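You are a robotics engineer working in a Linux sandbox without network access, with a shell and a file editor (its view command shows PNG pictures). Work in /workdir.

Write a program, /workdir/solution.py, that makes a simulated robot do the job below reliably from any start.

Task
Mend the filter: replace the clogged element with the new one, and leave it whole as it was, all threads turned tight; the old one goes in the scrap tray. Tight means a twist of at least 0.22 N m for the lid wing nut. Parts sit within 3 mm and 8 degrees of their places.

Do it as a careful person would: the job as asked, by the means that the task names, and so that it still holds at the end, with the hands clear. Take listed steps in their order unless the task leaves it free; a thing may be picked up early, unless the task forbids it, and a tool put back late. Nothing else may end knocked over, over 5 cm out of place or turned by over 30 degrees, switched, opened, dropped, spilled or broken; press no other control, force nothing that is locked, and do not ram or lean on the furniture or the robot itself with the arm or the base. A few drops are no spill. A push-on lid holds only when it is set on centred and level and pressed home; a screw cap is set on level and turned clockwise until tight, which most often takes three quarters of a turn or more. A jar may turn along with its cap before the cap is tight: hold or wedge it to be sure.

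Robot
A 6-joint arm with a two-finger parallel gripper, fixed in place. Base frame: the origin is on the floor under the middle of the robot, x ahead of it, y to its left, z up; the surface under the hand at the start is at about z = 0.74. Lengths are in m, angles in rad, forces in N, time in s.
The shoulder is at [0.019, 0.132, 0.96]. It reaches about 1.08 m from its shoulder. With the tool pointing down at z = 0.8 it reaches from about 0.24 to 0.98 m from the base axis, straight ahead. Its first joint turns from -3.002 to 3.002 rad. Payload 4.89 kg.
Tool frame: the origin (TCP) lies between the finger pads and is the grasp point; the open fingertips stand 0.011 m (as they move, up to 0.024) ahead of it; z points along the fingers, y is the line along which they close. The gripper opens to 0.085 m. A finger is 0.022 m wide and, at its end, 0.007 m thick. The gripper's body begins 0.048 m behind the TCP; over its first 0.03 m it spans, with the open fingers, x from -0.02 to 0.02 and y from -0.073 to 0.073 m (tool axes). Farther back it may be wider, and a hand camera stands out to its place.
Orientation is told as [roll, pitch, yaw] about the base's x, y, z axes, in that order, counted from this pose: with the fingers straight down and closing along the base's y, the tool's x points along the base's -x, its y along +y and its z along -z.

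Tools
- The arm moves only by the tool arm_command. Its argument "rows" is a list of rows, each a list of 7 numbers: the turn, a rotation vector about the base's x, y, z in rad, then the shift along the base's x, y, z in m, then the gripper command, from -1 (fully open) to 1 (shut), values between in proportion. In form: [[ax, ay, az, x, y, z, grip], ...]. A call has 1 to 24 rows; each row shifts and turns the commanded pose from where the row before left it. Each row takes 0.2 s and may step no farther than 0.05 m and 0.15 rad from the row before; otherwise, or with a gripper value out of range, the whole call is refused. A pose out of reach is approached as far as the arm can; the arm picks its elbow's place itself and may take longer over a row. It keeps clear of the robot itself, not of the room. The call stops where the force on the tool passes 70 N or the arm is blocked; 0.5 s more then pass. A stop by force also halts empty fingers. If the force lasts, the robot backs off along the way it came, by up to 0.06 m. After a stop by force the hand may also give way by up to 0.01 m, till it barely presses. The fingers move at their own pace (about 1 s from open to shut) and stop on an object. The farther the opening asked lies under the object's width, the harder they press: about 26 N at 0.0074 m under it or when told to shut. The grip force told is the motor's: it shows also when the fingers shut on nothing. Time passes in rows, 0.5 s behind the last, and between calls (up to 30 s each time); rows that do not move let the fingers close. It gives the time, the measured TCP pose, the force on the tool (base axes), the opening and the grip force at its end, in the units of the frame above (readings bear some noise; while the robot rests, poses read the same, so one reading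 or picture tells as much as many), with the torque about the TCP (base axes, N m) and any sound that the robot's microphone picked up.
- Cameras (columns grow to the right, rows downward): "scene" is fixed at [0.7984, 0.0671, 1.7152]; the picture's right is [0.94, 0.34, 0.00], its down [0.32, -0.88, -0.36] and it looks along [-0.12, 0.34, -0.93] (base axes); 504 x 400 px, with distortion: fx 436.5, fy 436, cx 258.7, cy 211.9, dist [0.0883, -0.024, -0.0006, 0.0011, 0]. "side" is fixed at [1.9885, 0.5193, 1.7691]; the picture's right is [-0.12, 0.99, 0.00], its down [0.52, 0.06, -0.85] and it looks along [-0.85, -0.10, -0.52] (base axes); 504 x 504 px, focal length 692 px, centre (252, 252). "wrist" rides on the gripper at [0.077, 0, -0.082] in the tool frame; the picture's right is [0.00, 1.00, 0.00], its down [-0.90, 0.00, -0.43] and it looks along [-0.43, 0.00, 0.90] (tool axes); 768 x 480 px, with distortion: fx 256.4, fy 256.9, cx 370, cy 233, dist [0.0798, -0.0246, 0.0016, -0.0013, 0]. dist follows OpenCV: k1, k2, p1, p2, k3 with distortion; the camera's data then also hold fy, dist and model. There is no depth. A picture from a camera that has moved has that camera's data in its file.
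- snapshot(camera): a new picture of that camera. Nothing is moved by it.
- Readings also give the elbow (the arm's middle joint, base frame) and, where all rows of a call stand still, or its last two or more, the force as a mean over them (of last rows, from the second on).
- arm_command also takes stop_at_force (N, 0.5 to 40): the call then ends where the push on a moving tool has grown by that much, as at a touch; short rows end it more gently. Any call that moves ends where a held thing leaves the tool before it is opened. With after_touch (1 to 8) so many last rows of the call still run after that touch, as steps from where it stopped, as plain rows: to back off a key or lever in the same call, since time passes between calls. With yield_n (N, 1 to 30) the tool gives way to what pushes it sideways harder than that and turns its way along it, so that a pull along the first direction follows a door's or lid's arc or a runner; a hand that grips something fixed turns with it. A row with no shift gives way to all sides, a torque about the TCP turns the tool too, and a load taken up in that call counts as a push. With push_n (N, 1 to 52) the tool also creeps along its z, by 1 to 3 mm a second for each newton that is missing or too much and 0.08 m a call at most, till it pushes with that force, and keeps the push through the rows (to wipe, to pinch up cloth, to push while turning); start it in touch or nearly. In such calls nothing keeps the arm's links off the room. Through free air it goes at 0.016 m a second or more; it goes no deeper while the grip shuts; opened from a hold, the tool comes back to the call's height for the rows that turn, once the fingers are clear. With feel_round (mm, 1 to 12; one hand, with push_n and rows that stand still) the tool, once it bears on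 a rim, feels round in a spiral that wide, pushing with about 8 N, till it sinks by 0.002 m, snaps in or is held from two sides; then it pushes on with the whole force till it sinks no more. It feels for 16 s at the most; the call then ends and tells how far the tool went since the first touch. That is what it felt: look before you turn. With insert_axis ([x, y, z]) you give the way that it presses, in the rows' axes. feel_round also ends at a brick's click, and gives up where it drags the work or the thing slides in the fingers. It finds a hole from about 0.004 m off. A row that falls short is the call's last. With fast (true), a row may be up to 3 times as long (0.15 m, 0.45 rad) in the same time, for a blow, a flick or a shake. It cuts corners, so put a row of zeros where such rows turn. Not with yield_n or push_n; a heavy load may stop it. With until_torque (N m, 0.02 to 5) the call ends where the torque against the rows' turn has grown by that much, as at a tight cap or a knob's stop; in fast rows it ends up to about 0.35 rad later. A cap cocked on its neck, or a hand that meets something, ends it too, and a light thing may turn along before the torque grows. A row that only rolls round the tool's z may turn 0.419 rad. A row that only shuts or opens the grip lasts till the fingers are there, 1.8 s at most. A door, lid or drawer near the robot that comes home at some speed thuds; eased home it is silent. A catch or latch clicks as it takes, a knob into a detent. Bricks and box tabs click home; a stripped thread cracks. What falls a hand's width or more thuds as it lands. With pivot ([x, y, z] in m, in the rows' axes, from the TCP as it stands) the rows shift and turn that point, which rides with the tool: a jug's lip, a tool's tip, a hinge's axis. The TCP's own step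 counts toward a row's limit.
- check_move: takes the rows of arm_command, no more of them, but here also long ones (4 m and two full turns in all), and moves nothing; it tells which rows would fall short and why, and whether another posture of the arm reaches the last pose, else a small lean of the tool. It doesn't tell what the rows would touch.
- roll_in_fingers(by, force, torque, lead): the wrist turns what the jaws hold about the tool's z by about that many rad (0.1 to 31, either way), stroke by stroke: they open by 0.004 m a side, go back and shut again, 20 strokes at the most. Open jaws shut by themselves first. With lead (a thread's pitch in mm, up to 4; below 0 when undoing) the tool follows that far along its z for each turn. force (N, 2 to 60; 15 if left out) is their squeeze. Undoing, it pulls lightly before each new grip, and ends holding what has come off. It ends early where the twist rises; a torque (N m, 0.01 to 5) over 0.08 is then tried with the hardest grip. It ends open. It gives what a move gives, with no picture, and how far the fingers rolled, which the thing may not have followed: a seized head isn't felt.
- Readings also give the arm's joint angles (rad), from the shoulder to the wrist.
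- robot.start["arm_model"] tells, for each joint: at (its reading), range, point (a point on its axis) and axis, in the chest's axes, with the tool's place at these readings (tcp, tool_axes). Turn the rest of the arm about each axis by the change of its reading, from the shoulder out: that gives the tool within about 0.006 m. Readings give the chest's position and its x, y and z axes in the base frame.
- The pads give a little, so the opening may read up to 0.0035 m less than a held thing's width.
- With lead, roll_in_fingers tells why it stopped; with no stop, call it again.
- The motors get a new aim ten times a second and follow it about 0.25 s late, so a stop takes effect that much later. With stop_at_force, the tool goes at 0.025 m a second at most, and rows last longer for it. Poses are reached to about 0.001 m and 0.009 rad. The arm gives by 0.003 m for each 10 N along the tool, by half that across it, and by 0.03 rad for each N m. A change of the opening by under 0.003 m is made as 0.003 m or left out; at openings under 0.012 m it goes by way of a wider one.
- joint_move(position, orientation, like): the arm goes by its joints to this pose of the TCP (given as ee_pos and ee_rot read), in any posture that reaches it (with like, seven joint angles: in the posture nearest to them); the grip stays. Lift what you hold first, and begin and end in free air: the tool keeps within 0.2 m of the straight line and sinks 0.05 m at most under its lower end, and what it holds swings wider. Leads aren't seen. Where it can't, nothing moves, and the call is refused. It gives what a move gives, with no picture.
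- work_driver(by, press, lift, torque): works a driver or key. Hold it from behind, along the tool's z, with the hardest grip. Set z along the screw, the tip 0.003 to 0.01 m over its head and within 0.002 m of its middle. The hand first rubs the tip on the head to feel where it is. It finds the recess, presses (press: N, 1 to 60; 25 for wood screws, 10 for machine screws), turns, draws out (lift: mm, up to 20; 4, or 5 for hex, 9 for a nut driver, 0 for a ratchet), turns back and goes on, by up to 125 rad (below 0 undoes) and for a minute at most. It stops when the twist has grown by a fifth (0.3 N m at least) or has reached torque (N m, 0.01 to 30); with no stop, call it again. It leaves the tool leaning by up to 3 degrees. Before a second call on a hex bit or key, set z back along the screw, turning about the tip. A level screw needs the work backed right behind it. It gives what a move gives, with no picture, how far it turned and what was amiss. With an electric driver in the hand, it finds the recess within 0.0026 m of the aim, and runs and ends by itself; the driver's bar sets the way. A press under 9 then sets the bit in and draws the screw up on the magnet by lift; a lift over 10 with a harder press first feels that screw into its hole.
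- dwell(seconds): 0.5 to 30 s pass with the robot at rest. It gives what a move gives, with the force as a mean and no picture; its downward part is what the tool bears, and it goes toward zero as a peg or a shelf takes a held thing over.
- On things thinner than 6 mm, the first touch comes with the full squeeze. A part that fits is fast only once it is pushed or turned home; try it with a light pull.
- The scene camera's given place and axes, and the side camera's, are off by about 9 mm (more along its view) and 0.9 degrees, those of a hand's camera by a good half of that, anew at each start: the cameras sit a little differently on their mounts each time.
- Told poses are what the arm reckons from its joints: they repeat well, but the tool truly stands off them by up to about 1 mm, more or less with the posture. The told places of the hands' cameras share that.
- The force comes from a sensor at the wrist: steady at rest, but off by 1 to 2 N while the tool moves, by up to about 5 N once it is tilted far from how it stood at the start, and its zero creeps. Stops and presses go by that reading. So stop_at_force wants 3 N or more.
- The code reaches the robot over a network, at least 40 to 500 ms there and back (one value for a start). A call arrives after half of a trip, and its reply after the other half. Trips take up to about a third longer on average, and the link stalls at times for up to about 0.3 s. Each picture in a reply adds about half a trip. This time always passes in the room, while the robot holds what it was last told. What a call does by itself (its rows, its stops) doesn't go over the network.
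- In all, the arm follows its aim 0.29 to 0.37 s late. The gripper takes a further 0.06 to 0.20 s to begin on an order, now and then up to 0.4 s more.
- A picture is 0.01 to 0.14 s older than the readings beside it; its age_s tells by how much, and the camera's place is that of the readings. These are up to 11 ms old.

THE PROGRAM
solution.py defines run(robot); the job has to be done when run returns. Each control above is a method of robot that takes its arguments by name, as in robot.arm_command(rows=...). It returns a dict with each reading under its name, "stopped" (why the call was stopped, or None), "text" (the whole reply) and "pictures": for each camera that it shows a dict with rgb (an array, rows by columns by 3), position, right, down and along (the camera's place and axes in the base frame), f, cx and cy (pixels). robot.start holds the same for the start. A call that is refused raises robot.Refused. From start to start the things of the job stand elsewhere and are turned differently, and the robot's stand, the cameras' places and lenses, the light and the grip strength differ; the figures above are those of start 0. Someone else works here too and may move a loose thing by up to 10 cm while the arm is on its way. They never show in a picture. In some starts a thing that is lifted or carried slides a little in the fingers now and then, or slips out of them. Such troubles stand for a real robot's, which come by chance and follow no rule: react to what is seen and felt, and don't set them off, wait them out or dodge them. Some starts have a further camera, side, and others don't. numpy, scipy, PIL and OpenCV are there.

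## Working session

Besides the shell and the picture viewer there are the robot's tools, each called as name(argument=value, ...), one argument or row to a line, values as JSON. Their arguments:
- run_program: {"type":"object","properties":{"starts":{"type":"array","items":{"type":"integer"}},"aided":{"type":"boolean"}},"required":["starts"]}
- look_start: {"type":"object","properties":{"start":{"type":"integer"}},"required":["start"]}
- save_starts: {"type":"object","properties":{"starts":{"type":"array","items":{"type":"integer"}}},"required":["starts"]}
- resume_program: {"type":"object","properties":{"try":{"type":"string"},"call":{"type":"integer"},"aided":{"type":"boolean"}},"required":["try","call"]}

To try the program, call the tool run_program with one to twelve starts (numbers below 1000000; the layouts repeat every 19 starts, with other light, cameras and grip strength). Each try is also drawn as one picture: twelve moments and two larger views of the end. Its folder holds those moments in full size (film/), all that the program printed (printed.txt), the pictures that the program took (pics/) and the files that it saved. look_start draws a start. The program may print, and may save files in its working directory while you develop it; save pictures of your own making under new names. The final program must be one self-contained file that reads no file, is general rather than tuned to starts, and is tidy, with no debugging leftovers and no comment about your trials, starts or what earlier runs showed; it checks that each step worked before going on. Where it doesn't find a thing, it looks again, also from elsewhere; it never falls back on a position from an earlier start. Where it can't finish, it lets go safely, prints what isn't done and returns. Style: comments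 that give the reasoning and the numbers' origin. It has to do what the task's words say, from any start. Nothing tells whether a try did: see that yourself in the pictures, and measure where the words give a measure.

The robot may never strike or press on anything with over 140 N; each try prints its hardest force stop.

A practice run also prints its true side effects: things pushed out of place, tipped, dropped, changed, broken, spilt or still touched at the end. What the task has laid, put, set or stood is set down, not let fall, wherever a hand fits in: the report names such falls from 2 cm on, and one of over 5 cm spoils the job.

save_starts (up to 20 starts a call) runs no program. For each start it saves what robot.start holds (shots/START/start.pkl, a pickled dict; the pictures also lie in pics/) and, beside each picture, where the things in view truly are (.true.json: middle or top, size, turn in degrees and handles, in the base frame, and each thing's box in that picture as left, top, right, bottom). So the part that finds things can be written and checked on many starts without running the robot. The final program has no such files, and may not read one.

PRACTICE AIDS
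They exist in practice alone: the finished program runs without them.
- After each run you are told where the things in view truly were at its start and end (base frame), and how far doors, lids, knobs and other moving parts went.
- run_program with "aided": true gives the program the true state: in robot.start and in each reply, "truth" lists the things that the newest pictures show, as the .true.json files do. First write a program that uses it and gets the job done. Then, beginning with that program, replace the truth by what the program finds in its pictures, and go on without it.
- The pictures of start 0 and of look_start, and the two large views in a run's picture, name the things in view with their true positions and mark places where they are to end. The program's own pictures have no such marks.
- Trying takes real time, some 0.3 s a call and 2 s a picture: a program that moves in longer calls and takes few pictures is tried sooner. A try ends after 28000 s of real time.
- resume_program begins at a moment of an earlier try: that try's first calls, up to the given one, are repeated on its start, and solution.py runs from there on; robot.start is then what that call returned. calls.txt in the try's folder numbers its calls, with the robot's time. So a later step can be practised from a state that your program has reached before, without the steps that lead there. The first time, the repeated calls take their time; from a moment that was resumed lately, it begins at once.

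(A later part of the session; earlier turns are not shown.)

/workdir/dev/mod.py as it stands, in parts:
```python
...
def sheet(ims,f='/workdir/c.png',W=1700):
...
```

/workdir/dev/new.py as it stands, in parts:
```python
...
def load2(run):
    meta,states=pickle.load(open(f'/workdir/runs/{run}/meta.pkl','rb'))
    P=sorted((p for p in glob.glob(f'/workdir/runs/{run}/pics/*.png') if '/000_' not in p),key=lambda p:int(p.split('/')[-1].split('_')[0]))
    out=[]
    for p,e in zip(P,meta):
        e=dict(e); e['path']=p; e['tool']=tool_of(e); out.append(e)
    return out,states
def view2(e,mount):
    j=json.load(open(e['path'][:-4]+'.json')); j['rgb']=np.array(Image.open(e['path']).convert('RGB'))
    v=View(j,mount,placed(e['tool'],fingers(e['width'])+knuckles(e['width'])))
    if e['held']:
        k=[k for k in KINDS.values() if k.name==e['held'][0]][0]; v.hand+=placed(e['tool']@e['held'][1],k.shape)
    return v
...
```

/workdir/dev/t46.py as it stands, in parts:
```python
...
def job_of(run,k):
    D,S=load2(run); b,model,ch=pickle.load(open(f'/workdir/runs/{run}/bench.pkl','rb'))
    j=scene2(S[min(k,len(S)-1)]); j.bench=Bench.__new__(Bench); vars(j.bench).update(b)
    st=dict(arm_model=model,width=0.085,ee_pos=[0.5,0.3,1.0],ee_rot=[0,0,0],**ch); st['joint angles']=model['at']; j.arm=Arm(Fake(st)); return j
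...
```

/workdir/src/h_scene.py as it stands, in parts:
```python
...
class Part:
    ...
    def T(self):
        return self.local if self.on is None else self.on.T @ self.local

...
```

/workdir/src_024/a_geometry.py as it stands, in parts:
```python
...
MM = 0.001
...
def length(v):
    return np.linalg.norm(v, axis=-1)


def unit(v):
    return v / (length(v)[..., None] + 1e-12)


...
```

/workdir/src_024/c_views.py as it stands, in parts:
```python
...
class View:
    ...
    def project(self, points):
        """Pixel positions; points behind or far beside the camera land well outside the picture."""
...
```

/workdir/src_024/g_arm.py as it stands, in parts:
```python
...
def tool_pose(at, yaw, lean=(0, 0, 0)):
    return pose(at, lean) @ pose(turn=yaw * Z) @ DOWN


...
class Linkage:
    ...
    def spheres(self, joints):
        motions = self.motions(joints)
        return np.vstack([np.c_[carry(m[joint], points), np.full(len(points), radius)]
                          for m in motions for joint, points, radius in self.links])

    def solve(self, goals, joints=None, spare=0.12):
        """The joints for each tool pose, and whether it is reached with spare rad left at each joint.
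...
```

```bash
cd /workdir && for d in runs/025*; do echo == $d; grep -h 'TOPPLE\|FOUND\|STOOD\|CYCLE\|!!\|TRACK FAILED\|PROPPED\|Error\|grip NONE\|grip ROUGH' $d/log.txt | sed 's/  */ /g' | cut -c1-130; done
```

```text
== runs/025_start1012
197 404 TOPPLE wing nut
201 410 !! Unfinished the wing nut is nowhere to be seen
201 410 CYCLE FAILED wing nut the wing nut is nowhere to be seen
203 442 !! Setback there is no clear way for the arm
203 442 CYCLE FAILED spring there is no clear way for the arm
205 447 !! Setback there is no clear way for the arm
205 447 CYCLE FAILED new element there is no clear way for the arm
207 452 !! Setback there is no clear way for the arm
207 452 CYCLE FAILED wing nut there is no clear way for the arm
== runs/025_start1013
199 428 TOPPLE wing nut
215 463 FOUND wing nut err [ 0.5 0.6 -0.1] yaw -0.6 tilt 119
265 562 STOOD wing nut err [-0.5 -0.3 0.5] yaw -0.1 tilt 0
278 589 TOPPLE spring
295 622 FOUND spring 
295 622 grip NONE cpu 0.1
295 622 grip ROUGH width 23 opening 43 lean 14 cpu 1.0
299 632 grip NONE cpu 0.1
299 632 grip ROUGH width 23 opening 43 lean 14 cpu 1.0
397 836 !! Unfinished the spring could not be stood up and taken squarely
397 836 CYCLE FAILED spring the spring could not be stood up and taken squarely
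411 861 TOPPLE new element
427 896 FOUND new element err [-0.3 0.5 -0.4] yaw 0.0 tilt 90
540 1110 STOOD new element err [-0.8 -0.3 -0. ] yaw 0.0 tilt 0
553 1140 TOPPLE wing nut
569 1175 FOUND wing nut err [ 0.5 0.6 -0.1] yaw 1.7 tilt 119
601 1240 STOOD wing nut err [ 0.1 -0.3 0.5] yaw -0.1 tilt 0
605 1248 TRACK FAILED wing nut 1 pic 155 s 0.02 c 0.00 moved [ 0.3 -0.1 0. ] -12.0 err [-75.5 -5.3 0.5] yaw -9.1 tilt 0
618 1279 grip NONE cpu 0.1
618 1279 grip ROUGH width 16 opening 36 lean 0 cpu 1.8
647 1337 TOPPLE wing nut
662 1369 FOUND wing nut err [-0.3 0.1 0.5] yaw -0.6 tilt 0
679 1402 STOOD wing nut err [ 0.3 -0.5 0.5] yaw -0.4 tilt 0
690 1423 TOPPLE new element
706 1458 FOUND new element err [-0.4 -0.2 -0.4] yaw 0.0 tilt 90
755 1554 STOOD new element err [-0.2 0.3 0. ] yaw 0.0 tilt 0
767 1578 TOPPLE wing nut
783 1616 FOUND wing nut err [ 1. -0.6 -0.1] yaw 0.4 tilt 119
824 1691 !! Setback the arm fell short of a pose
826 1693 !! Setback the arm fell short of a pose
828 1696 !! Setback the arm fell short of a pose
830 1698 !! Setback the arm fell short of a pose
832 1700 !! Setback the arm fell short of a pose
834 1703 !! Setback the arm fell short of a pose
834 1703 CYCLE FAILED wing nut the arm fell short of a pose
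836 1705 !! Setback the arm fell short of a pose
838 1707 !! Setback the arm fell short of a pose
840 1710 !! Setback the arm fell short of a pose
842 1712 !! Setback the arm fell short of a pose
844 1714 !! Setback the arm fell short of a pose
846 1717 !! Setback the arm fell short of a pose
848 1719 !! Setback the arm fell short of a pose
== runs/025_start1014
198 370 CYCLE FAILED wing nut the arm fell short of a pose
217 403 TOPPLE spring
233 432 FOUND spring err [ 0.3 -0.5 0.4] yaw 0.0 tilt 90
259 463 !! Setback the fingers did not get round the spring
300 526 TRACK FAILED spring 1 pic 65 s 0.29 c 0.00 moved [ 0.1 0.1 -0. ] -5.2 err [-5.2 -1.3 0.4] yaw 0.0 tilt 90
312 551 TRACK FAILED spring 2 pic 70 s 0.27 c 0.00 moved [-0.5 -0.3 -0. ] -1.6 err [ 1.1 -4.7 0.4] yaw 0.0 tilt 90
312 551 candidates PROPPED spring [(array([374.8, 380.4, 749.1]), '67', 'err [ 1.3 -3.7 1.7] yaw 0.0 tilt 90'), (array([384.6, 375
322 568 TRACK FAILED spring 1 pic 74 s 0.30 c 0.00 moved [-0.4 -0.6 -0. ] 2.1 err [ 1. -7.6 1.7] yaw 0.0 tilt 90
334 590 TRACK FAILED spring 2 pic 79 s 0.25 c 0.00 moved [-2.1 0.4 0. ] 10.1 err [ 0.9 -3.3 0.4] yaw 0.0 tilt 90
338 599 TRACK FAILED spring 2 pic 81 s 0.28 c 0.00 moved [ 0.1 -1.3 -0. ] 3.9 err [-0.8 -2.6 0.4] yaw 0.0 tilt 90
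338 599 candidates PROPPED spring [(array([376.3, 388.8, 740. ]), '76', 'err [-2.4 0.5 -8.4] yaw 0.0 tilt 90'), (array([371.7, 383
343 611 grip NONE cpu 0.1
343 611 grip NONE cpu 6.0
343 611 grip NONE cpu 6.0
343 611 grip NONE cpu 6.0
343 611 !! Unfinished the hand cannot get at the spring where it is
343 611 CYCLE FAILED spring the hand cannot get at the spring where it is
357 655 TOPPLE new element
374 690 FOUND new element err [ 0.3 -0. -0.4] yaw 0.0 tilt 90
425 778 STOOD new element err [ 0.3 -0.6 0. ] yaw 0.0 tilt 0
438 807 TOPPLE wing nut
455 840 FOUND wing nut err [ 0.4 -0.3 0.5] yaw -0.2 tilt 0
488 893 STOOD wing nut err [ 0.7 -0.5 0.5] yaw -0.1 tilt 0
499 913 TOPPLE new element
515 942 FOUND new element err [ 0.8 -0. -0.4] yaw 0.0 tilt 90
562 1016 STOOD new element err [ 0.3 -0.3 0. ] yaw 0.0 tilt 0
576 1045 TOPPLE wing nut
593 1079 FOUND wing nut err [-0.2 -0.1 0.5] yaw 0.3 tilt 0
629 1144 STOOD wing nut err [-0.1 0.6 0.5] yaw 0.0 tilt 0
== runs/025_start1015
196 444 CYCLE FAILED wing nut a part slipped out of the fingers
211 472 TOPPLE spring
228 510 FOUND spring err [-0. 0.1 0.4] yaw 0.0 tilt 90
235 520 TRACK FAILED spring 1 pic 40 s 0.43 c 0.19 moved [ 0.3 5. -0. ] -21.9 err [-4.8 -1. 0.4] yaw 0.0 tilt 90
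269 602 grip NONE cpu 0.1
269 602 grip ROUGH width 20 opening 29 lean 43 cpu 4.7
274 618 TRACK FAILED spring 1 pic 54 s 0.31 c 0.32 moved [-1.6 1. -0. ] -10.3 err [-6.6 6.4 0.4] yaw 0.0 tilt 90
290 656 grip NONE cpu 0.1
290 656 grip ROUGH width 22 opening 42 lean 0 cpu 1.9
293 662 grip NONE cpu 0.1
293 662 grip ROUGH width 21 opening 41 lean 0 cpu 2.4
370 830 !! Setback the fingers did not close on the spring
381 848 !! Setback the fingers did not close on the spring
390 863 !! Setback the fingers did not close on the spring
402 883 !! Setback the fingers did not close on the spring
418 909 !! Setback the fingers did not close on the spring
429 927 !! Setback the fingers did not close on the spring
429 927 CYCLE FAILED spring the fingers did not close on the spring
443 958 TOPPLE new element
459 992 FOUND new element err [ 0.1 0.9 -0.4] yaw 0.0 tilt 90
512 1112 STOOD new element err [-0.4 0.1 0. ] yaw 0.0 tilt 0
539 1166 TOPPLE wing nut
541 1169 CYCLE FAILED wing nut the arm fell short of a pose
543 1172 !! Setback the arm fell short of a pose
545 1175 !! Setback the arm fell short of a pose
547 1178 !! Setback the arm fell short of a pose
549 1180 !! Setback the arm fell short of a pose
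551 1183 !! Setback the arm fell short of a pose
553 1185 !! Setback the arm fell short of a pose
555 1188 !! Setback the arm fell short of a pose
== runs/025_start1016
165 341 !! Setback a part slipped out of the fingers
238 470 TOPPLE wing nut
254 505 FOUND wing nut err [-0.2 0.2 0.5] yaw 0.4 tilt 0
270 529 STOOD wing nut err [-0.1 0.1 0.5] yaw 0.2 tilt 0
282 551 TOPPLE spring
300 586 FOUND spring err [-0.1 0.1 0.4] yaw 0.0 tilt 90
305 593 TRACK FAILED spring 2 pic 62 s 0.27 c 0.00 moved [-0.8 1.2 -0. ] -6.2 err [-0.1 -2.9 0.4] yaw 0.0 tilt 90
324 629 TRACK FAILED spring 2 pic 69 s 0.28 c 0.00 moved [0.2 0.4 0. ] 1.9 err [-2.2 -2.8 0.4] yaw 0.0 tilt 90
339 666 TRACK FAILED spring 1 pic 73 s 0.29 c 0.00 moved [-0.7 1.6 -0. ] -7.0 err [-2.9 -2.1 0.4] yaw 0.0 tilt 90
358 701 TRACK FAILED spring 1 pic 81 s 0.29 c 0.00 moved [-0.2 1.5 0. ] -9.5 err [-3. -2.2 0.4] yaw 0.0 tilt 90
413 820 TRACK FAILED spring 1 pic 101 s 0.24 c 0.00 moved [-0.7 0.3 0. ] 4.4 err [ 0.2 -3.7 0.4] yaw 0.0 tilt 90
420 837 candidates PROPPED spring [(array([601.2, 258.2, 747.5]), '100', 'err [-2.7 -2.1 -3.6] yaw 0.0 tilt 90'), (array([595.5, 2
425 850 TRACK FAILED spring 2 pic 106 s 0.21 c 0.00 moved [-2. 0.7 0.1] -6.5 err [-1.4 -2.8 -6. ] yaw 0.0 tilt 90
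430 860 TRACK FAILED spring 2 pic 108 s 0.20 c 0.00 moved [-0.4 1.6 0. ] 0.4 err [-2.5 -2.2 -3.6] yaw 0.0 tilt 90
437 874 candidates PROPPED spring [] cpu 0.7
444 892 candidates PROPPED spring [] cpu 0.3
456 920 TRACK FAILED spring 2 pic 119 s 0.26 c 0.00 moved [-1.2 -0.1 -0. ] -6.2 err [ 5.2 -2.9 0.4] yaw 0.0 tilt 90
460 929 TRACK FAILED spring 2 pic 121 s 0.21 c 0.00 moved [ 3.2 -3.9 0. ] -0.6 err [ 5.5 -3.8 0.4] yaw 0.0 tilt 90
460 929 candidates PROPPED spring [(array([607.5, 270.1, 749.5]), '92', 'err [ 2. -0.7 -0.8] yaw 0.0 tilt 90'), (array([601.6, 259
465 942 TRACK FAILED spring 2 pic 123 s 0.29 c 0.00 moved [-5.7 1.5 0. ] -23.7 err [ 4.9 -1.8 2.8] yaw 0.0 tilt 90
470 952 TRACK FAILED spring 2 pic 125 s 0.25 c 0.00 moved [ 2.2 -5.9 -0. ] -13.9 err [ 5.7 -4.1 -0.8] yaw 0.0 tilt 90
477 966 candidates PROPPED spring [] cpu 1.8
484 986 candidates PROPPED spring [] cpu 2.8
491 1007 candidates PROPPED spring [] cpu 0.1
498 1024 candidates PROPPED spring [] cpu 0.3
507 1044 candidates PROPPED spring [] cpu 0.1
516 1064 candidates PROPPED spring [] cpu 0.2
523 1082 candidates PROPPED spring [] cpu 3.3
523 1082 !! Unfinished the spring is nowhere to be seen
523 1082 CYCLE FAILED spring the spring is nowhere to be seen
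538 1117 TOPPLE new element
554 1148 FOUND new element err [ 0.5 0.5 -0.4] yaw 0.0 tilt 90
586 1204 STOOD new element err [0. 0.3 0. ] yaw 0.0 tilt 0
586 1204 grip NONE cpu 0.2
586 1204 grip ROUGH width 16 opening 36 lean 0 cpu 0.9
589 1212 TRACK FAILED wing nut 1 pic 165 s 0.24 c 0.00 moved [-3.1 2.1 0. ] -24.1 err [9.1 8.3 0.5] yaw -70.1 tilt 0
616 1271 TOPPLE wing nut
618 1274 CYCLE FAILED wing nut the arm fell short of a pose
620 1277 !! Setback there is no clear way for the arm
620 1277 CYCLE FAILED wing nut there is no clear way for the arm
622 1281 !! Setback there is no clear way for the arm
622 1281 CYCLE FAILED new element there is no clear way for the arm
== runs/025_start1017
199 366 TOPPLE wing nut
216 400 FOUND wing nut err [ 0.1 -0.3 0.5] yaw -0.4 tilt 0
232 422 STOOD wing nut err [-0.7 -0.2 0.5] yaw 0.1 tilt 0
243 440 TOPPLE spring
256 463 candidates PROPPED spring [(array([480.8, 288. , 745.5]), '81', 'err [-1.9 -3.5 -3.5] yaw 0.0 tilt 90'), (array([487. , 27
261 474 TRACK FAILED spring 2 pic 47 s 0.22 c 0.00 moved [1.5 1.8 0. ] -6.9 err [-1.9 -3.4 -3.5] yaw 0.0 tilt 90
265 482 TRACK FAILED spring 2 pic 49 s 0.25 c 0.00 moved [-1. -0.1 0. ] -5.3 err [-2.2 -3.1 -3.2] yaw 0.0 tilt 90
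272 495 candidates PROPPED spring [] cpu 1.8
279 513 candidates PROPPED spring [] cpu 0.9
290 535 candidates PROPPED spring [] cpu 0.2
299 554 candidates PROPPED spring [] cpu 2.7
311 584 FOUND spring err [ 0.5 -0.3 0.4] yaw 0.0 tilt 90
343 634 STOOD spring 
354 654 TOPPLE new element
370 684 FOUND new element 
421 775 STOOD new element 
433 799 TOPPLE wing nut
448 828 FOUND wing nut err [ 0.2 -0.2 0.5] yaw -0.0 tilt 0
464 851 STOOD wing nut err [-0.2 -0.1 0.5] yaw -0.4 tilt 0
476 872 TOPPLE wing nut
494 906 FOUND wing nut 
494 906 grip NONE cpu 0.1
494 906 grip ROUGH width 41 opening 61 lean 29 cpu 2.1
504 925 !! Setback a part slipped out of the fingers
520 957 grip NONE cpu 0.1
520 957 grip ROUGH width 41 opening 61 lean 29 cpu 2.1
530 975 !! Setback a part slipped out of the fingers
546 1009 grip NONE cpu 0.1
546 1009 grip ROUGH width 40 opening 60 lean 29 cpu 2.2
556 1027 !! Setback a part slipped out of the fingers
581 1076 !! Setback the fingers did not close on the wing nut
586 1082 TRACK FAILED wing nut 1 pic 150 s 0.23 c 0.00 moved [3.4 0.9 0. ] -11.0 
600 1112 grip NONE cpu 0.1
600 1112 grip ROUGH width 26 opening 46 lean 29 cpu 1.9
611 1131 !! Setback a part slipped out of the fingers
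627 1163 TRACK FAILED wing nut 2 pic 163 s 0.30 c 0.00 moved [-0.5 -1.1 0.1] 4.9 
627 1163 candidates PROPPED wing nut [(array([590.7, 200.5, 752.3]), '118', ''), (array([588.6, 200.8, 739.9]), '101', '')] cpu 4.
635 1182 TRACK FAILED wing nut 2 pic 165 s 0.30 c 0.00 moved [-0.2 -1. -0. ] 4.6 
643 1195 TRACK FAILED wing nut 2 pic 167 s 0.25 c 0.00 moved [1.7 1.9 0. ] 1.5 
650 1208 candidates PROPPED wing nut [] cpu 3.5
657 1229 candidates PROPPED wing nut [] cpu 6.1
664 1254 candidates PROPPED wing nut [] cpu 0.5
671 1273 candidates PROPPED wing nut [] cpu 8.8
738 1403 STOOD wing nut 
750 1423 TOPPLE spring
754 1428 !! Setback the arm fell short of a pose
754 1428 CYCLE FAILED spring the arm fell short of a pose
756 1429 !! Setback the arm fell short of a pose
758 1431 !! Setback the arm fell short of a pose
760 1433 !! Setback the arm fell short of a pose
762 1435 !! Setback the arm fell short of a pose
764 1436 !! Setback the arm fell short of a pose
766 1438 !! Setback the arm fell short of a pose
768 1440 !! Setback the arm fell short of a pose
```

```bash
cd /workdir; f() { sed -n "/^ *$2 /,/^ *$3 /p" runs/025_start$1/log.txt | sed 's/  */ /g' | cut -c1-330; echo ----; }; f 1013 814 828; f 1012 194 203; f 1017 747 756
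```

```text
814 1670 . 6 d [ 6. -0.9 -12.7] r -0.03 {'stop_at_force': 4} -> [461.4 152.7 764.9] w 59.9 F [-0.9 0.4 1. ] Mz 0.06 q6 0.32
815 1670 colour at grip 0.81
816 1673 . 1 d [0. 0. 0.] r 0.00 -> [461.3 152.7 765.1] w 40.0 F [-1. 0.8 0.9] Mz 0.03 q6 0.32
817 1674 . 4 d [-18.9 4.2 35. ] r 0.00 -> [442.4 156.7 799.6] w 40.0 F [-0.8 0.5 0.5] Mz 0.03 q6 0.34
817 1674 > park
817 1674 > choose_spot
817 1674 = spot [-211.8 -14.5 0. ] cpu 0.6
817 1674 > set_down
818 1676 . 2 d [ 0. 0. 16.5] r 0.00 -> [442.8 156.5 816.3] w 40.0 F [-0.5 0.8 0.2] Mz 0.00 q6 0.34
819 1682 . 24 d [ -5.1 -19. 0. ] r 1.90 -> [438.5 137.5 816.2] w 40.0 F [-1. 1. 0.2] Mz -0.01 q6 -2.46
820 1684 . 3 d [-0.4 -1.6 0. ] r 0.11 -> [437.6 135.8 815.8] w 40.0 F [-0.6 1.7 0.3] Mz -0.09 q6 -2.70
821 1684 inhand wing nut pic 222 s 0.50 [ 0.1 -0.1 0.9] [-0. 3.4 0.7] NOT WORKING err [ 0.5 -0.3 -1.2] yaw 0.2 tilt 28
822 1688 . 12 d [ -0.7 0.3 -60.7] r 0.01 {'stop_at_force': 4} -> [437.2 136.3 760.1] w 40.0 F [-1.2 1.2 1.3] Mz -0.01 q6 -2.71
822 1688 > let_go
823 1690 . 1 d [0. 0. 0.] r 0.00 -> [437.2 136.3 760.2] w 59.9 F [-1.3 1.2 0.7] Mz 0.00 q6 -2.71
824 1691 . 4 d [-44.2 18.1 25.7] r 0.00 -> [432.4 138.2 763.2] w 59.9 F [-0.8 0.9 0.4] Mz 0.01 q6 -2.70 out of reach, approached as far as the arm can: row 1 (row 1: the arm would meet the robot's body; short by 0.012 m and 0.0 rad)
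824 1691 !! Setback the arm fell short of a pose
824 1691 > recover
824 1691 > withdraw
825 1692 . 1 d [0. 0. 0.] r 0.00 -> [432.4 138.3 763.2] w 59.9 F [-1. 0.9 0.9] Mz 0.03 q6 -2.70
826 1693 . 3 d [-24.4 10. 14.2] r 0.00 -> [432.4 138.3 763.2] w 59.9 F [-1. 1. 0.6] Mz 0.02 q6 -2.70 out of reach, approached as far as the arm can: row 1 (row 1: the arm would meet the robot's body; short by 0.015 m and 0.0 rad)
826 1693 !! Setback the arm fell short of a pose
826 1693 > recover
826 1693 > withdraw
827 1694 . 1 d [0. 0. 0.] r 0.00 -> [432.4 138.3 763.2] w 59.9 F [-0.8 0.9 0.7] Mz 0.02 q6 -2.70
828 1696 . 3 d [-24.4 10. 14.2] r 0.00 -> [432.4 138.3 763.2] w 59.9 F [-1. 1. 0.4] Mz 0.03 q6 -2.70 out of reach, approached as far as the arm can: row 1 (row 1: the arm would meet the robot's body; short by 0.015 m and 0.0 rad)
----
194 394 . 3 d [ 0. 0. 40.] r 0.00 -> [778.5 422.2 845.4] w 16.8 F [-0.1 -0.7 -1.4] Mz 0.01 q6 1.08
195 400 . 24 d [31.6 19.4 0. ] r 2.41 -> [809.8 441.7 845.2] w 16.8 F [-1.6 -2.2 -0.8] Mz -0.15 q6 -1.66
196 403 . 12 d [14.5 8.9 0. ] r 0.77 -> [824.1 450.4 845.3] w 16.8 F [-1.8 -2.2 -1.1] Mz -0.25 q6 -2.84
197 404 . 3 d [ 0. 0. -53.6] r 0.00 -> [824.1 450.7 791.7] w 16.8 F [-2.7 -2. -0.7] Mz -0.32 q6 -2.84
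197 404 TOPPLE wing nut
198 406 . 1 d [0. 0. 0.] r 0.00 -> [824. 450.7 791.8] w 60.3 F [-2.5 -2.1 -0.7] Mz -0.31 q6 -2.84
199 407 . 3 d [ -0.9 -51.5 30.7] r 0.00 -> [822.8 398.4 822.7] w 60.3 F [-1.5 -1.7 -1.3] Mz -0.21 q6 -2.96
199 407 > recover
199 407 > withdraw
200 409 . 1 d [0. 0. 0.] r 0.00 -> [822.8 398.5 822.8] w 36.3 F [-1.7 -2. -1.5] Mz -0.24 q6 -2.96
201 410 . 3 d [ -0.3 -17.2 10.2] r 0.00 -> [822.6 380.9 832.5] w 36.3 F [-1.1 -1.6 -0.9] Mz -0.16 q6 -3.01
201 410 > find wing nut
201 410 !! Unfinished the wing nut is nowhere to be seen
201 410 CYCLE FAILED wing nut the wing nut is nowhere to be seen
201 410 > withdraw
202 441 . 1 d [0. 0. 0.] r 0.00 -> [822.6 381.1 832.5] w 36.3 F [-1.3 -1.6 -1.1] Mz -0.17 q6 -3.01
203 442 . 2 d [0. 0. 0.] r 0.00 -> [822.6 381.1 832.5] w 36.3 F [-1.1 -1.4 -1. ] Mz -0.15 q6 -3.01
----
747 1415 . 3 d [-0. -0.1 40. ] r 0.00 -> [459.5 271.5 804.6] w 21.6 F [-1.3 0. 0.5] Mz 0.00 q6 0.32
748 1421 . 24 d [32.3 25. 0. ] r -1.84 -> [491.1 295. 805. ] w 21.2 F [-1.4 -0.3 2.8] Mz -0.10 q6 2.60
749 1422 . 2 d [1.3 1. 0. ] r -0.04 -> [492.1 296.2 804.7] w 21.2 F [-1.6 -1. 2.6] Mz -0.07 q6 2.72
750 1423 . 3 d [ 0. 0. -35.9] r 0.00 -> [492. 296.3 768.9] w 21.2 F [-1. -0.8 3.1] Mz -0.01 q6 2.72
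750 1423 TOPPLE spring
751 1424 . 1 d [0. 0. 0.] r 0.00 -> [492. 296.3 768.9] w 60.1 F [-1.2 -0.8 3.5] Mz -0.03 q6 2.72
752 1426 . 3 d [-37. -38.7 27.1] r 0.00 -> [457.4 260.7 794.8] w 60.1 F [-1. -0.8 2.6] Mz -0.05 q6 2.60 out of reach, approached as far as the arm can: row 2 (row 2: the arm would meet the robot's body; short by 0.004 m and 0.0 rad)
752 1426 > recover
752 1426 > withdraw
753 1427 . 1 d [0. 0. 0.] r 0.00 -> [457.5 260.7 794.8] w 41.0 F [-1.2 -0.5 2.5] Mz -0.10 q6 2.60
754 1428 . 3 d [-18.5 -19.4 13.5] r 0.00 -> [456.4 259.3 794.6] w 41.0 F [-1.1 0. 2.4] Mz -0.12 q6 2.60 out of reach, approached as far as the arm can: row 1 (row 1: the arm would meet the robot's body; short by 0.014 m and 0.0 rad)
754 1428 !! Setback the arm fell short of a pose
754 1428 CYCLE FAILED spring the arm fell short of a pose
754 1428 > withdraw
755 1428 . 1 d [0. 0. 0.] r 0.00 -> [456.4 259.4 794.6] w 41.0 F [-1. -0.2 2.3] Mz -0.08 q6 2.60
756 1429 . 3 d [-18.5 -19.4 13.5] r 0.00 -> [456.4 259.4 794.6] w 41.0 F [-0.8 0.1 2.3] Mz -0.11 q6 2.60 out of reach, approached as far as the arm can: row 1 (row 1: the arm would meet the robot's body; short by 0.015 m and 0.0 rad)
----
```

```bash
cd /workdir/dev && grep -h "robot's body" ../runs/02*/log.txt | awk '{print $1,$2}' | wc -l; grep -l "robot's body" ../runs/0*/log.txt; cat > t54.py <<'E'
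from t46 import *
import re
for run in ('025_start1013','025_start1017','025_start1015','025_start1014','025_start1016'):
    j=job_of(run,4); L=j.arm.linkage
    print(run,'joint0',L.points[0],L.points[1],'range',L.range[:,1])
    lines=open(f'/workdir/runs/{run}/log.txt').read().split('\n')
    k=[i for i,l in enumerate(lines) if 'fell short' in l][0]
    l=[l for l in lines[:k] if 'out of reach' in l]; print(l[-1][:300] if l else lines[k-1])
    n=int(lines[k].split()[0])
    for c in open(f'/workdir/runs/{run}/calls.txt').read().split('\n')[n-1:n+1]: print(c[:300])
E
python t54.py
```

```text
31
../runs/025_start1013/log.txt
../runs/025_start1014/log.txt
../runs/025_start1015/log.txt
../runs/025_start1017/log.txt
025_start1013 joint0 [0.06 0.   0.96] [0.04 0.14 0.96] range [2.97 1.95 2.86 4.76 2.97 3.05]
824 1691        . 4 d [-44.2  18.1  25.7] r 0.00  -> [432.4 138.2 763.2] w 59.9 F [-0.8  0.9  0.4] Mz 0.01 q6 -2.70 out of reach, approached as far as the arm can: row 1 (row 1: the arm would meet the robot's body; short by 0.012 m and 0.0 rad)
824 1691.1 s arm_command
825 1692.2 s arm_command
025_start1017 joint0 [ 0.06 -0.    0.96] [0.1  0.13 0.96] range [2.97 1.95 2.86 4.76 2.97 3.05]
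754 1428      . 3 d [-18.5 -19.4  13.5] r 0.00  -> [456.4 259.3 794.6] w 41.0 F [-1.1  0.   2.4] Mz -0.12 q6 2.60 out of reach, approached as far as the arm can: row 1 (row 1: the arm would meet the robot's body; short by 0.014 m and 0.0 rad)
754 1427.6 s arm_command
755 1428.5 s arm_command
025_start1015 joint0 [0.06 0.   0.96] [0.05 0.14 0.96] range [2.97 1.95 2.86 4.76 2.97 3.05]
541 1169    . 3 d [-53.   -6.   27.4] r 0.00  -> [386.1 303.8 805.9] w 60.1 F [ 0.3 -1.1  1.9] Mz 0.03 q6 1.88 out of reach, approached as far as the arm can: row 2 (row 2: the arm would meet the robot's body; short by 0.03 m and 0.0 rad)
541 1169.0 s arm_command
542 1170.8 s arm_command
025_start1014 joint0 [0.06 0.   0.96] [0.02 0.13 0.96] range [2.97 1.95 2.86 4.76 2.97 3.05]
198  370    . 4 d [  0.    0.  -93.2] r 0.00  -> [398.3 196.2 807. ] w 16.8 F [-0.5  2.6 -0.7] Mz -0.42 q6 2.13 out of reach, approached as far as the arm can: row 3 (row 3: the arm would meet the robot's body; short by 0.014 m and 0.0 rad)
198 369.9 s arm_command
199 371.3 s arm_command
025_start1016 joint0 [0.06 0.   0.96] [0.09 0.13 0.96] range [2.97 1.95 2.86 4.76 2.97 3.05]
618 1274    . 3 d [48.9 18.4 29.5] r 0.00  -> [667.9 269.8 806.8] w 60.1 F [-0.6  1.2 -0.6] Mz 0.20 q6 -1.62 out of reach, approached as far as the arm can: row 2 (row 2: joint 3 at its end (1 is at the shoulder); short by 0.032 m and 0.0 rad)
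618 1274.0 s arm_command
619 1275.5 s arm_command
```

View /workdir/runs/025_start1013/film.png

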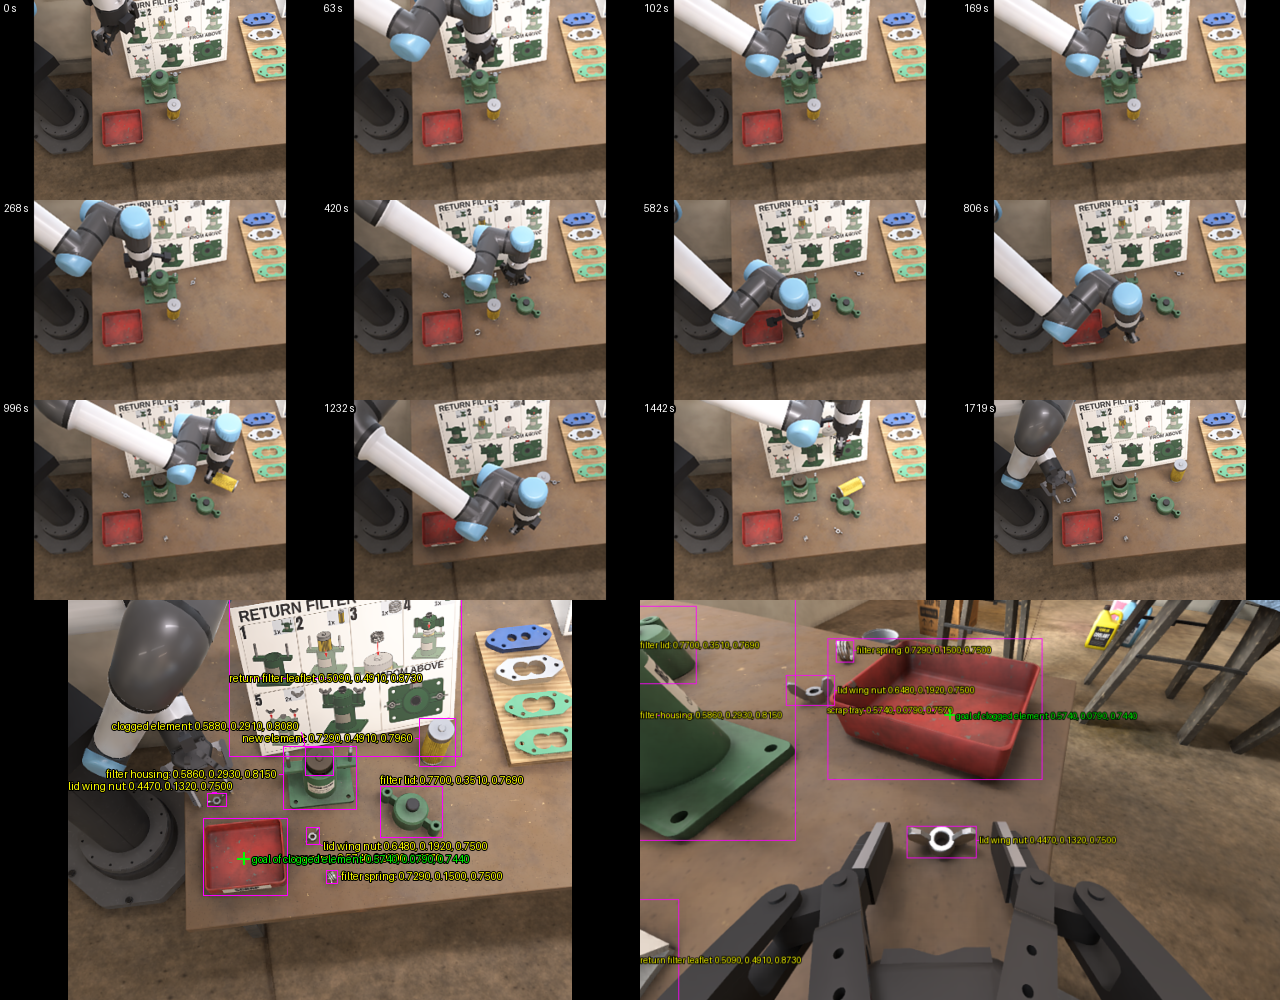

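```bash
cd /workdir/dev && cat > t54.py <<'E'
from t46 import *
for run,at,back in (('025_start1013',(432.4,138.2,763.2),(-44.2,18.1,25.7)),('025_start1017',(456.4,259.3,794.6),(-18.5,-19.4,13.5)),('025_start1015',(386.1,303.8,805.9),(-53,-6,27.4)),('025_start1016',(667.9,269.8,806.8),(48.9,18.4,29.5))):
    j=job_of(run,4); L=j.arm.linkage
    z=-unit(np.array(back)); lean=unit(np.cross(-Z,z))*np.arccos(-z[2])
    q,ok=L.solve([tool_pose(np.array(at)*MM,0,lean)]); S=L.spheres(q).reshape(5,12,4)
    print(run,q[0],ok)
    print('   ends',[s[-1,:3].round(3).tolist() for s in S]); print('   radial',[(length(s[:,:2]).min()).round(3) for s in S])
for r in (0.24,0.3):
  for a in (0,.5,1):
    q,ok=L.solve([tool_pose((r*np.cos(a),r*np.sin(a),.8),0)]); S=L.spheres(q).reshape(5,12,4); print(r,a,q[0],ok,[(length(s[:,:2]).min()).round(3) for s in S],S[1,-1,:3])
E
python t54.py
```

```text
025_start1013 [0.4  1.15 2.53 4.6  2.24 0.05] [ True]
   ends [[0.364, 0.277, 1.134], [0.228, 0.078, 0.798], [0.179, 0.195, 0.798], [0.235, 0.219, 0.878], [0.317, 0.186, 0.831]]
   radial [np.float64(0.127), np.float64(0.242), np.float64(0.241), np.float64(0.265), np.float64(0.321)]
025_start1017 [-0.13  1.08  2.62  4.57  0.77  0.26] [ True]
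   ends [[0.45, 0.088, 1.16], [0.226, -0.015, 0.827], [0.243, 0.111, 0.827], [0.307, 0.103, 0.904], [0.369, 0.167, 0.859]]
   radial [np.float64(0.157), np.float64(0.227), np.float64(0.227), np.float64(0.267), np.float64(0.324)]
025_start1015 [0.73 0.97 2.52 4.5  2.11 0.42] [ True]
   ends [[0.23, 0.336, 1.2], [0.217, 0.149, 0.832], [0.132, 0.244, 0.832], [0.172, 0.28, 0.917], [0.261, 0.29, 0.871]]
   radial [np.float64(0.108), np.float64(0.263), np.float64(0.261), np.float64(0.278), np.float64(0.328)]
025_start1016 [ 0.25  1.51 -0.    0.45  1.67  0.31] [False]
   ends [[0.437, 0.239, 0.987], [0.848, 0.209, 1.013], [0.817, 0.332, 1.013], [0.865, 0.344, 0.926], [0.783, 0.313, 0.877]]
   radial [np.float64(0.136), np.float64(0.482), np.float64(0.873), np.float64(0.882), np.float64(0.843)]
0.24 0 [-0.84 -0.83  2.95  2.12  1.57 -0.84] [False] [np.float64(0.183), np.float64(0.052), np.float64(0.079), np.float64(0.189), np.float64(0.24)] [ 0.08 -0.01  1.04]
0.24 0.5 [-0.13 -0.7   2.94  2.24  1.57 -0.13] [False] [np.float64(0.146), np.float64(0.018), np.float64(0.095), np.float64(0.17), np.float64(0.24)] [0.09 0.   1.04]
0.24 1 [ 0.56 -0.45  2.9   2.44  1.57  0.56] [False] [np.float64(0.106), np.float64(0.025), np.float64(0.117), np.float64(0.156), np.float64(0.24)] [0.11 0.04 1.04]
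0.3 0 [-0.59 -0.28  2.84  2.55  1.57 -0.59] [False] [np.float64(0.172), np.float64(0.042), np.float64(0.154), np.float64(0.224), np.float64(0.3)] [ 0.15 -0.05  1.04]
0.3 0.5 [ 0.05 -0.24  2.81  2.58  1.57  0.05] [False] [np.float64(0.135), np.float64(0.005), np.float64(0.17), np.float64(0.215), np.float64(0.3)] [0.17 0.01 1.04]
0.3 1 [ 0.67 -0.14  2.76  2.61  1.57  0.67] [False] [np.float64(0.101), np.float64(0.03), np.float64(0.184), np.float64(0.208), np.float64(0.3)] [0.16 0.09 1.04]
```

```bash
cd /workdir/dev && cat > t55.py <<'E'
from new import *
ims=[]
for run in ('025_start1014','025_start1016','025_start1015'):
    M,S=load2(run); k=0
    for e in M:
        t=[t for t in e['truth'] if t['name']=='filter spring' and t['tilt']>30]
        if not t or e['held']: continue
        v=view2(e,S[0]['mount']); c=np.array(t[0]['centre']); d=length(c-v.eye)
        if d>0.25: continue
        k+=1
        if k>8: break
        if k==1: print(t[0])
        uv=v.project(c).astype(int); r=int(0.022*256/d)
        im=np.pad(v.rgb,((r,r),(r,r),(0,0)))[uv[1]:uv[1]+2*r,uv[0]:uv[0]+2*r]
        ims.append(cv2.resize(im,(200,200),interpolation=cv2.INTER_CUBIC))
sheet(ims,'/tmp/a.png',1600)
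E
python t55.py; cd ..; sed -n '/^295 /,/^400 /p' runs/025_start1013/log.txt | sed 's/  */ /g' | grep -v '> \| d \[.*\] r [-0-9.]* ->' | cut -c1-170 | head -40
```

```text
{'name': 'filter spring', 'centre': [0.378, 0.379, 0.75], 'size': [0.022, 0.021, 0.013], 'yaw': 13.0, 'tilt': 90, 'foot_top_z': [0.737, 0.764]}
{'name': 'filter spring', 'centre': [0.58, 0.274, 0.75], 'size': [0.022, 0.021, 0.013], 'yaw': -114.0, 'tilt': 90, 'foot_top_z': [0.737, 0.764]}
{'name': 'filter spring', 'centre': [0.295, 0.353, 0.75], 'size': [0.022, 0.021, 0.013], 'yaw': -130.0, 'tilt': 90, 'foot_top_z': [0.737, 0.764]}
295 622 track spring 2 pic 57 s 0.43 c 0.69 moved [-0. -0. -0.] 0.2 
295 622 FOUND spring 
295 622 grip NONE cpu 0.1
295 622 grip ROUGH width 23 opening 43 lean 14 cpu 1.0
299 632 track spring 1 pic 58 s 0.48 c 0.68 moved [ 0.6 1.7 -0. ] 8.1 err [0.1 0.8 0.4] yaw 0.0 tilt 90
299 632 grip NONE cpu 0.1
299 632 grip ROUGH width 23 opening 43 lean 14 cpu 1.0
301 636 track spring 1 pic 59 s 0.50 c 0.70 moved [-0.4 -0.3 -0. ] -2.6 err [-0.1 0.7 0.4] yaw 0.0 tilt 90
303 640 track spring 1 pic 60 s 0.51 c 0.68 moved [-0.1 -0.3 -0.1] -2.0 err [-0. 0.6 0.4] yaw 0.0 tilt 90
303 640 track spring 2 pic 60 s 0.52 c 0.71 moved [ 0.1 0.1 -0.1] 1.0 err [-0. 0.7 0.4] yaw 0.0 tilt 90
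305 643 colour at grip 0.56
307 647 = spot [ 10.3 -189.1 10.4] cpu 0.1
310 651 inhand spring pic 62 s 0.60 [ 0. -0.3 0.9] [0. 2.6 2.5] NOT WORKING err [ 0.4 1.5 -0.1] yaw 0.0 tilt 90
314 659 track spring 1 pic 63 s 0.54 c 0.72 moved [-0.1 -0.1 -0. ] 0.8 err [0.6 0.7 0.4] yaw 0.0 tilt 90
314 659 grip raising width 21 opening 41 lean 0 cpu 0.0
317 663 track spring 1 pic 64 s 0.47 c 0.73 moved [-1.1 -0.4 -0. ] -7.5 err [0.4 0.4 0.4] yaw 0.0 tilt 90
317 663 grip raising width 21 opening 41 lean 0 cpu 0.0
319 665 track spring 1 pic 65 s 0.52 c 0.83 moved [ 0. -0.1 -0. ] -0.7 err [0.5 0.3 0.4] yaw 0.0 tilt 90
321 669 track spring 1 pic 66 s 0.42 c 0.78 moved [-0.1 0.1 -0.1] -3.1 err [0.8 0.4 0.4] yaw 0.0 tilt 90
321 669 track spring 2 pic 66 s 0.46 c 0.80 moved [ 0.2 -0.2 -0.1] 2.5 err [0.7 0.3 0.4] yaw 0.0 tilt 90
323 672 colour at grip 0.78
325 676 = spot [ -5.8 -200.4 10.4] cpu 9.6
328 689 inhand spring pic 68 s 0.64 [-0.5 -0.2 0.9] [-0. -1. -0.6] NOT WORKING err [ 0. 0. -0.6] yaw 0.0 tilt 90
332 697 track spring 1 pic 69 s 0.49 c 0.80 moved [ 0.3 -0.3 -0. ] -2.2 err [1.5 0.1 0.4] yaw 0.0 tilt 90
332 697 grip raising width 21 opening 41 lean 0 cpu 0.0
335 700 track spring 1 pic 70 s 0.47 c 0.79 moved [ 0.3 0.2 -0. ] 2.3 err [1.6 0.5 0.4] yaw 0.0 tilt 90
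337 704 track spring 1 pic 71 s 0.49 c 0.81 moved [-0.4 -1. -0. ] 5.8 err [ 0.5 -0.3 0.4] yaw 0.0 tilt 90
337 704 track spring 2 pic 71 s 0.47 c 0.78 moved [ 0. 0. -0.] 0.4 err [ 0.5 -0.3 0.4] yaw 0.0 tilt 90
339 708 colour at grip 0.79
341 712 = spot [ -5.5 -201. 10.4] cpu 9.7
343 723 inhand spring pic 73 s 0.57 [-1.6 -0.3 0.1] [-0. -2. 0.4] NOT WORKING err [-0.7 -0.7 -0.4] yaw 0.0 tilt 90
347 731 track spring 1 pic 74 s 0.43 c 0.77 moved [ 0.6 1.2 -0. ] 1.1 err [-0.1 0.2 0.4] yaw 0.0 tilt 90
347 731 grip raising width 21 opening 41 lean 0 cpu 0.0
350 734 track spring 1 pic 75 s 0.46 c 0.81 moved [ 0.1 0.6 -0. ] -2.1 err [0.2 0.7 0.4] yaw 0.0 tilt 90
352 738 track spring 1 pic 76 s 0.45 c 0.79 moved [ 0.3 -0.1 -0.1] -1.1 err [0.6 0.6 0.4] yaw 0.0 tilt 90
352 738 track spring 2 pic 76 s 0.45 c 0.81 moved [-0.1 0. -0.1] 1.1 err [0.4 0.7 0.4] yaw 0.0 tilt 90
354 742 colour at grip 0.80
356 745 = spot [ -5.6 -200.9 10.4] cpu 9.5
359 758 inhand spring pic 78 s 0.61 [-0.4 -0.5 1.7] [-0. -0.6 -1.8] NOT WORKING err [0.5 0.7 0.1] yaw 0.0 tilt 90
363 766 track spring 1 pic 79 s 0.53 c 0.80 moved [ 0.5 -0.3 -0. ] -1.2 err [1.4 0.1 0.4] yaw 0.0 tilt 90
```

View /tmp/a.png

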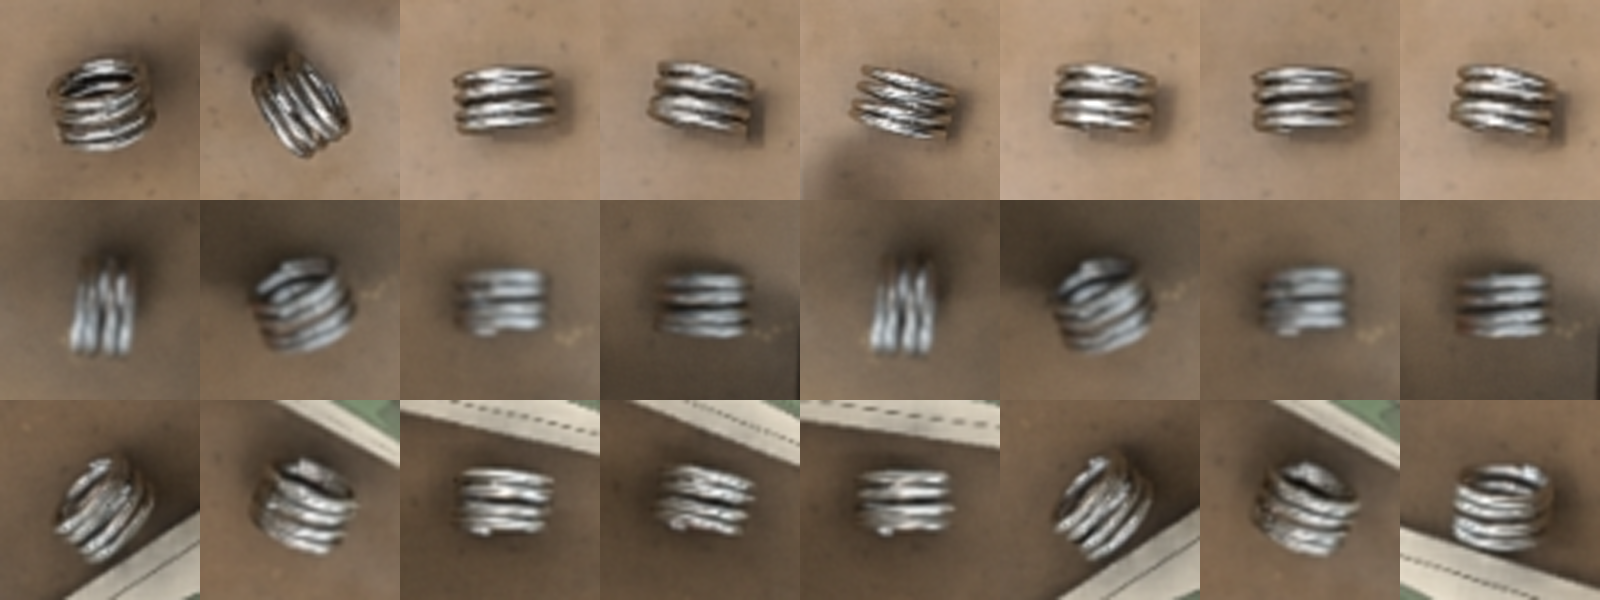

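```bash
cd /workdir/dev && cat > t56.py <<'E'
from new import *
for run in ('025_start1014','025_start1016','025_start1015','025_start1017','025_start1013'):
    M,S=load2(run); T={int(l.split()[0]):float(l.split()[1]) for l in open(f'/workdir/runs/{run}/calls.txt') if l[0].isdigit() or l.split()[0].isdigit()}
    o=[]
    for e in M:
        t=[t for t in e['truth'] if t['name']=='filter spring' and t['tilt']>30]
        if t and not e['held']: o.append('%.0f:(%.0f,%.0f)'%(T[e['n']],t[0]['centre'][0]*1000,t[0]['centre'][1]*1000))
    print(run,' '.join(o[:40]))
E
python t56.py
```

```text
025_start1014 413:(378,379) 417:(378,379) 421:(378,379) 428:(378,379) 432:(378,379) 438:(378,379) 440:(378,379) 443:(378,379) 446:(378,379) 448:(378,379) 449:(378,379) 453:(378,379) 455:(378,379) 457:(378,379) 460:(378,379) 463:(378,379) 468:(378,379) 470:(378,379) 471:(378,379) 475:(378,379) 478:(378,379) 480:(378,379) 483:(378,379) 486:(378,379) 488:(378,379) 491:(378,379) 494:(378,379) 520:(379,382) 522:(379,382) 526:(379,382) 533:(379,382) 537:(379,382) 541:(379,382) 547:(379,382) 551:(379,382) 560:(379,382) 564:(379,382) 566:(379,382) 568:(379,382) 572:(379,382)
025_start1016 564:(580,274) 568:(580,274) 573:(580,274) 579:(580,274) 586:(580,274) 590:(580,274) 593:(580,274) 600:(580,274) 604:(580,274) 609:(580,274) 615:(580,274) 622:(580,274) 626:(580,274) 630:(580,274) 659:(602,267) 662:(602,267) 666:(602,267) 672:(602,267) 677:(602,267) 681:(602,267) 687:(602,267) 692:(602,267) 696:(602,267) 698:(602,267) 702:(602,267) 708:(602,267) 713:(602,267) 717:(602,267) 723:(602,267) 728:(602,267) 737:(602,267) 740:(602,267) 744:(602,267) 772:(602,265) 774:(602,265) 778:(602,265) 780:(602,265) 808:(601,266) 810:(601,266) 812:(601,266)
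025_start1015 486:(295,353) 491:(295,353) 496:(295,353) 504:(295,353) 510:(295,353) 515:(295,353) 518:(295,353) 520:(295,353) 526:(295,353) 531:(295,353) 536:(295,353) 544:(295,353) 550:(295,353) 558:(295,353) 563:(295,353) 579:(295,353) 584:(295,353) 589:(295,353) 596:(295,353) 603:(295,353) 614:(295,353) 618:(295,353) 624:(295,353) 629:(295,353) 634:(295,353) 641:(295,353) 648:(295,353) 656:(295,353) 662:(295,353) 667:(295,353) 671:(295,353) 675:(295,353) 692:(316,320) 696:(316,320) 698:(316,320) 702:(316,320) 706:(316,320) 733:(318,323) 735:(318,323) 739:(318,323)
025_start1017 454:(486,286) 459:(486,286) 463:(486,286) 470:(486,286) 474:(486,286) 478:(486,286) 482:(486,286) 486:(486,286) 495:(486,286) 505:(486,286) 509:(486,286) 513:(486,286) 524:(486,286) 530:(486,286) 535:(486,286) 545:(486,286) 550:(486,286) 554:(486,286) 566:(486,286) 570:(486,286) 574:(486,286) 580:(486,286) 584:(486,286) 589:(486,286) 592:(486,286) 595:(486,286)
025_start1013 600:(723,197) 604:(723,197) 609:(723,197) 615:(723,197) 633:(723,197) 636:(723,197) 640:(723,197) 643:(723,197) 659:(728,171) 664:(728,171) 666:(728,171) 670:(728,171) 673:(728,171) 697:(728,151) 701:(728,151) 705:(728,151) 708:(728,151) 731:(729,152) 734:(729,152) 738:(729,152) 742:(729,152) 766:(728,151) 769:(728,151) 772:(728,151) 774:(728,151) 778:(728,151) 781:(728,151) 803:(728,150) 807:(728,150) 810:(728,150) 814:(728,150) 836:(729,150) 843:(729,150) 847:(729,150) 851:(729,150) 875:(729,150) 884:(729,150) 896:(729,150) 1005:(729,150) 1026:(729,150)
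```

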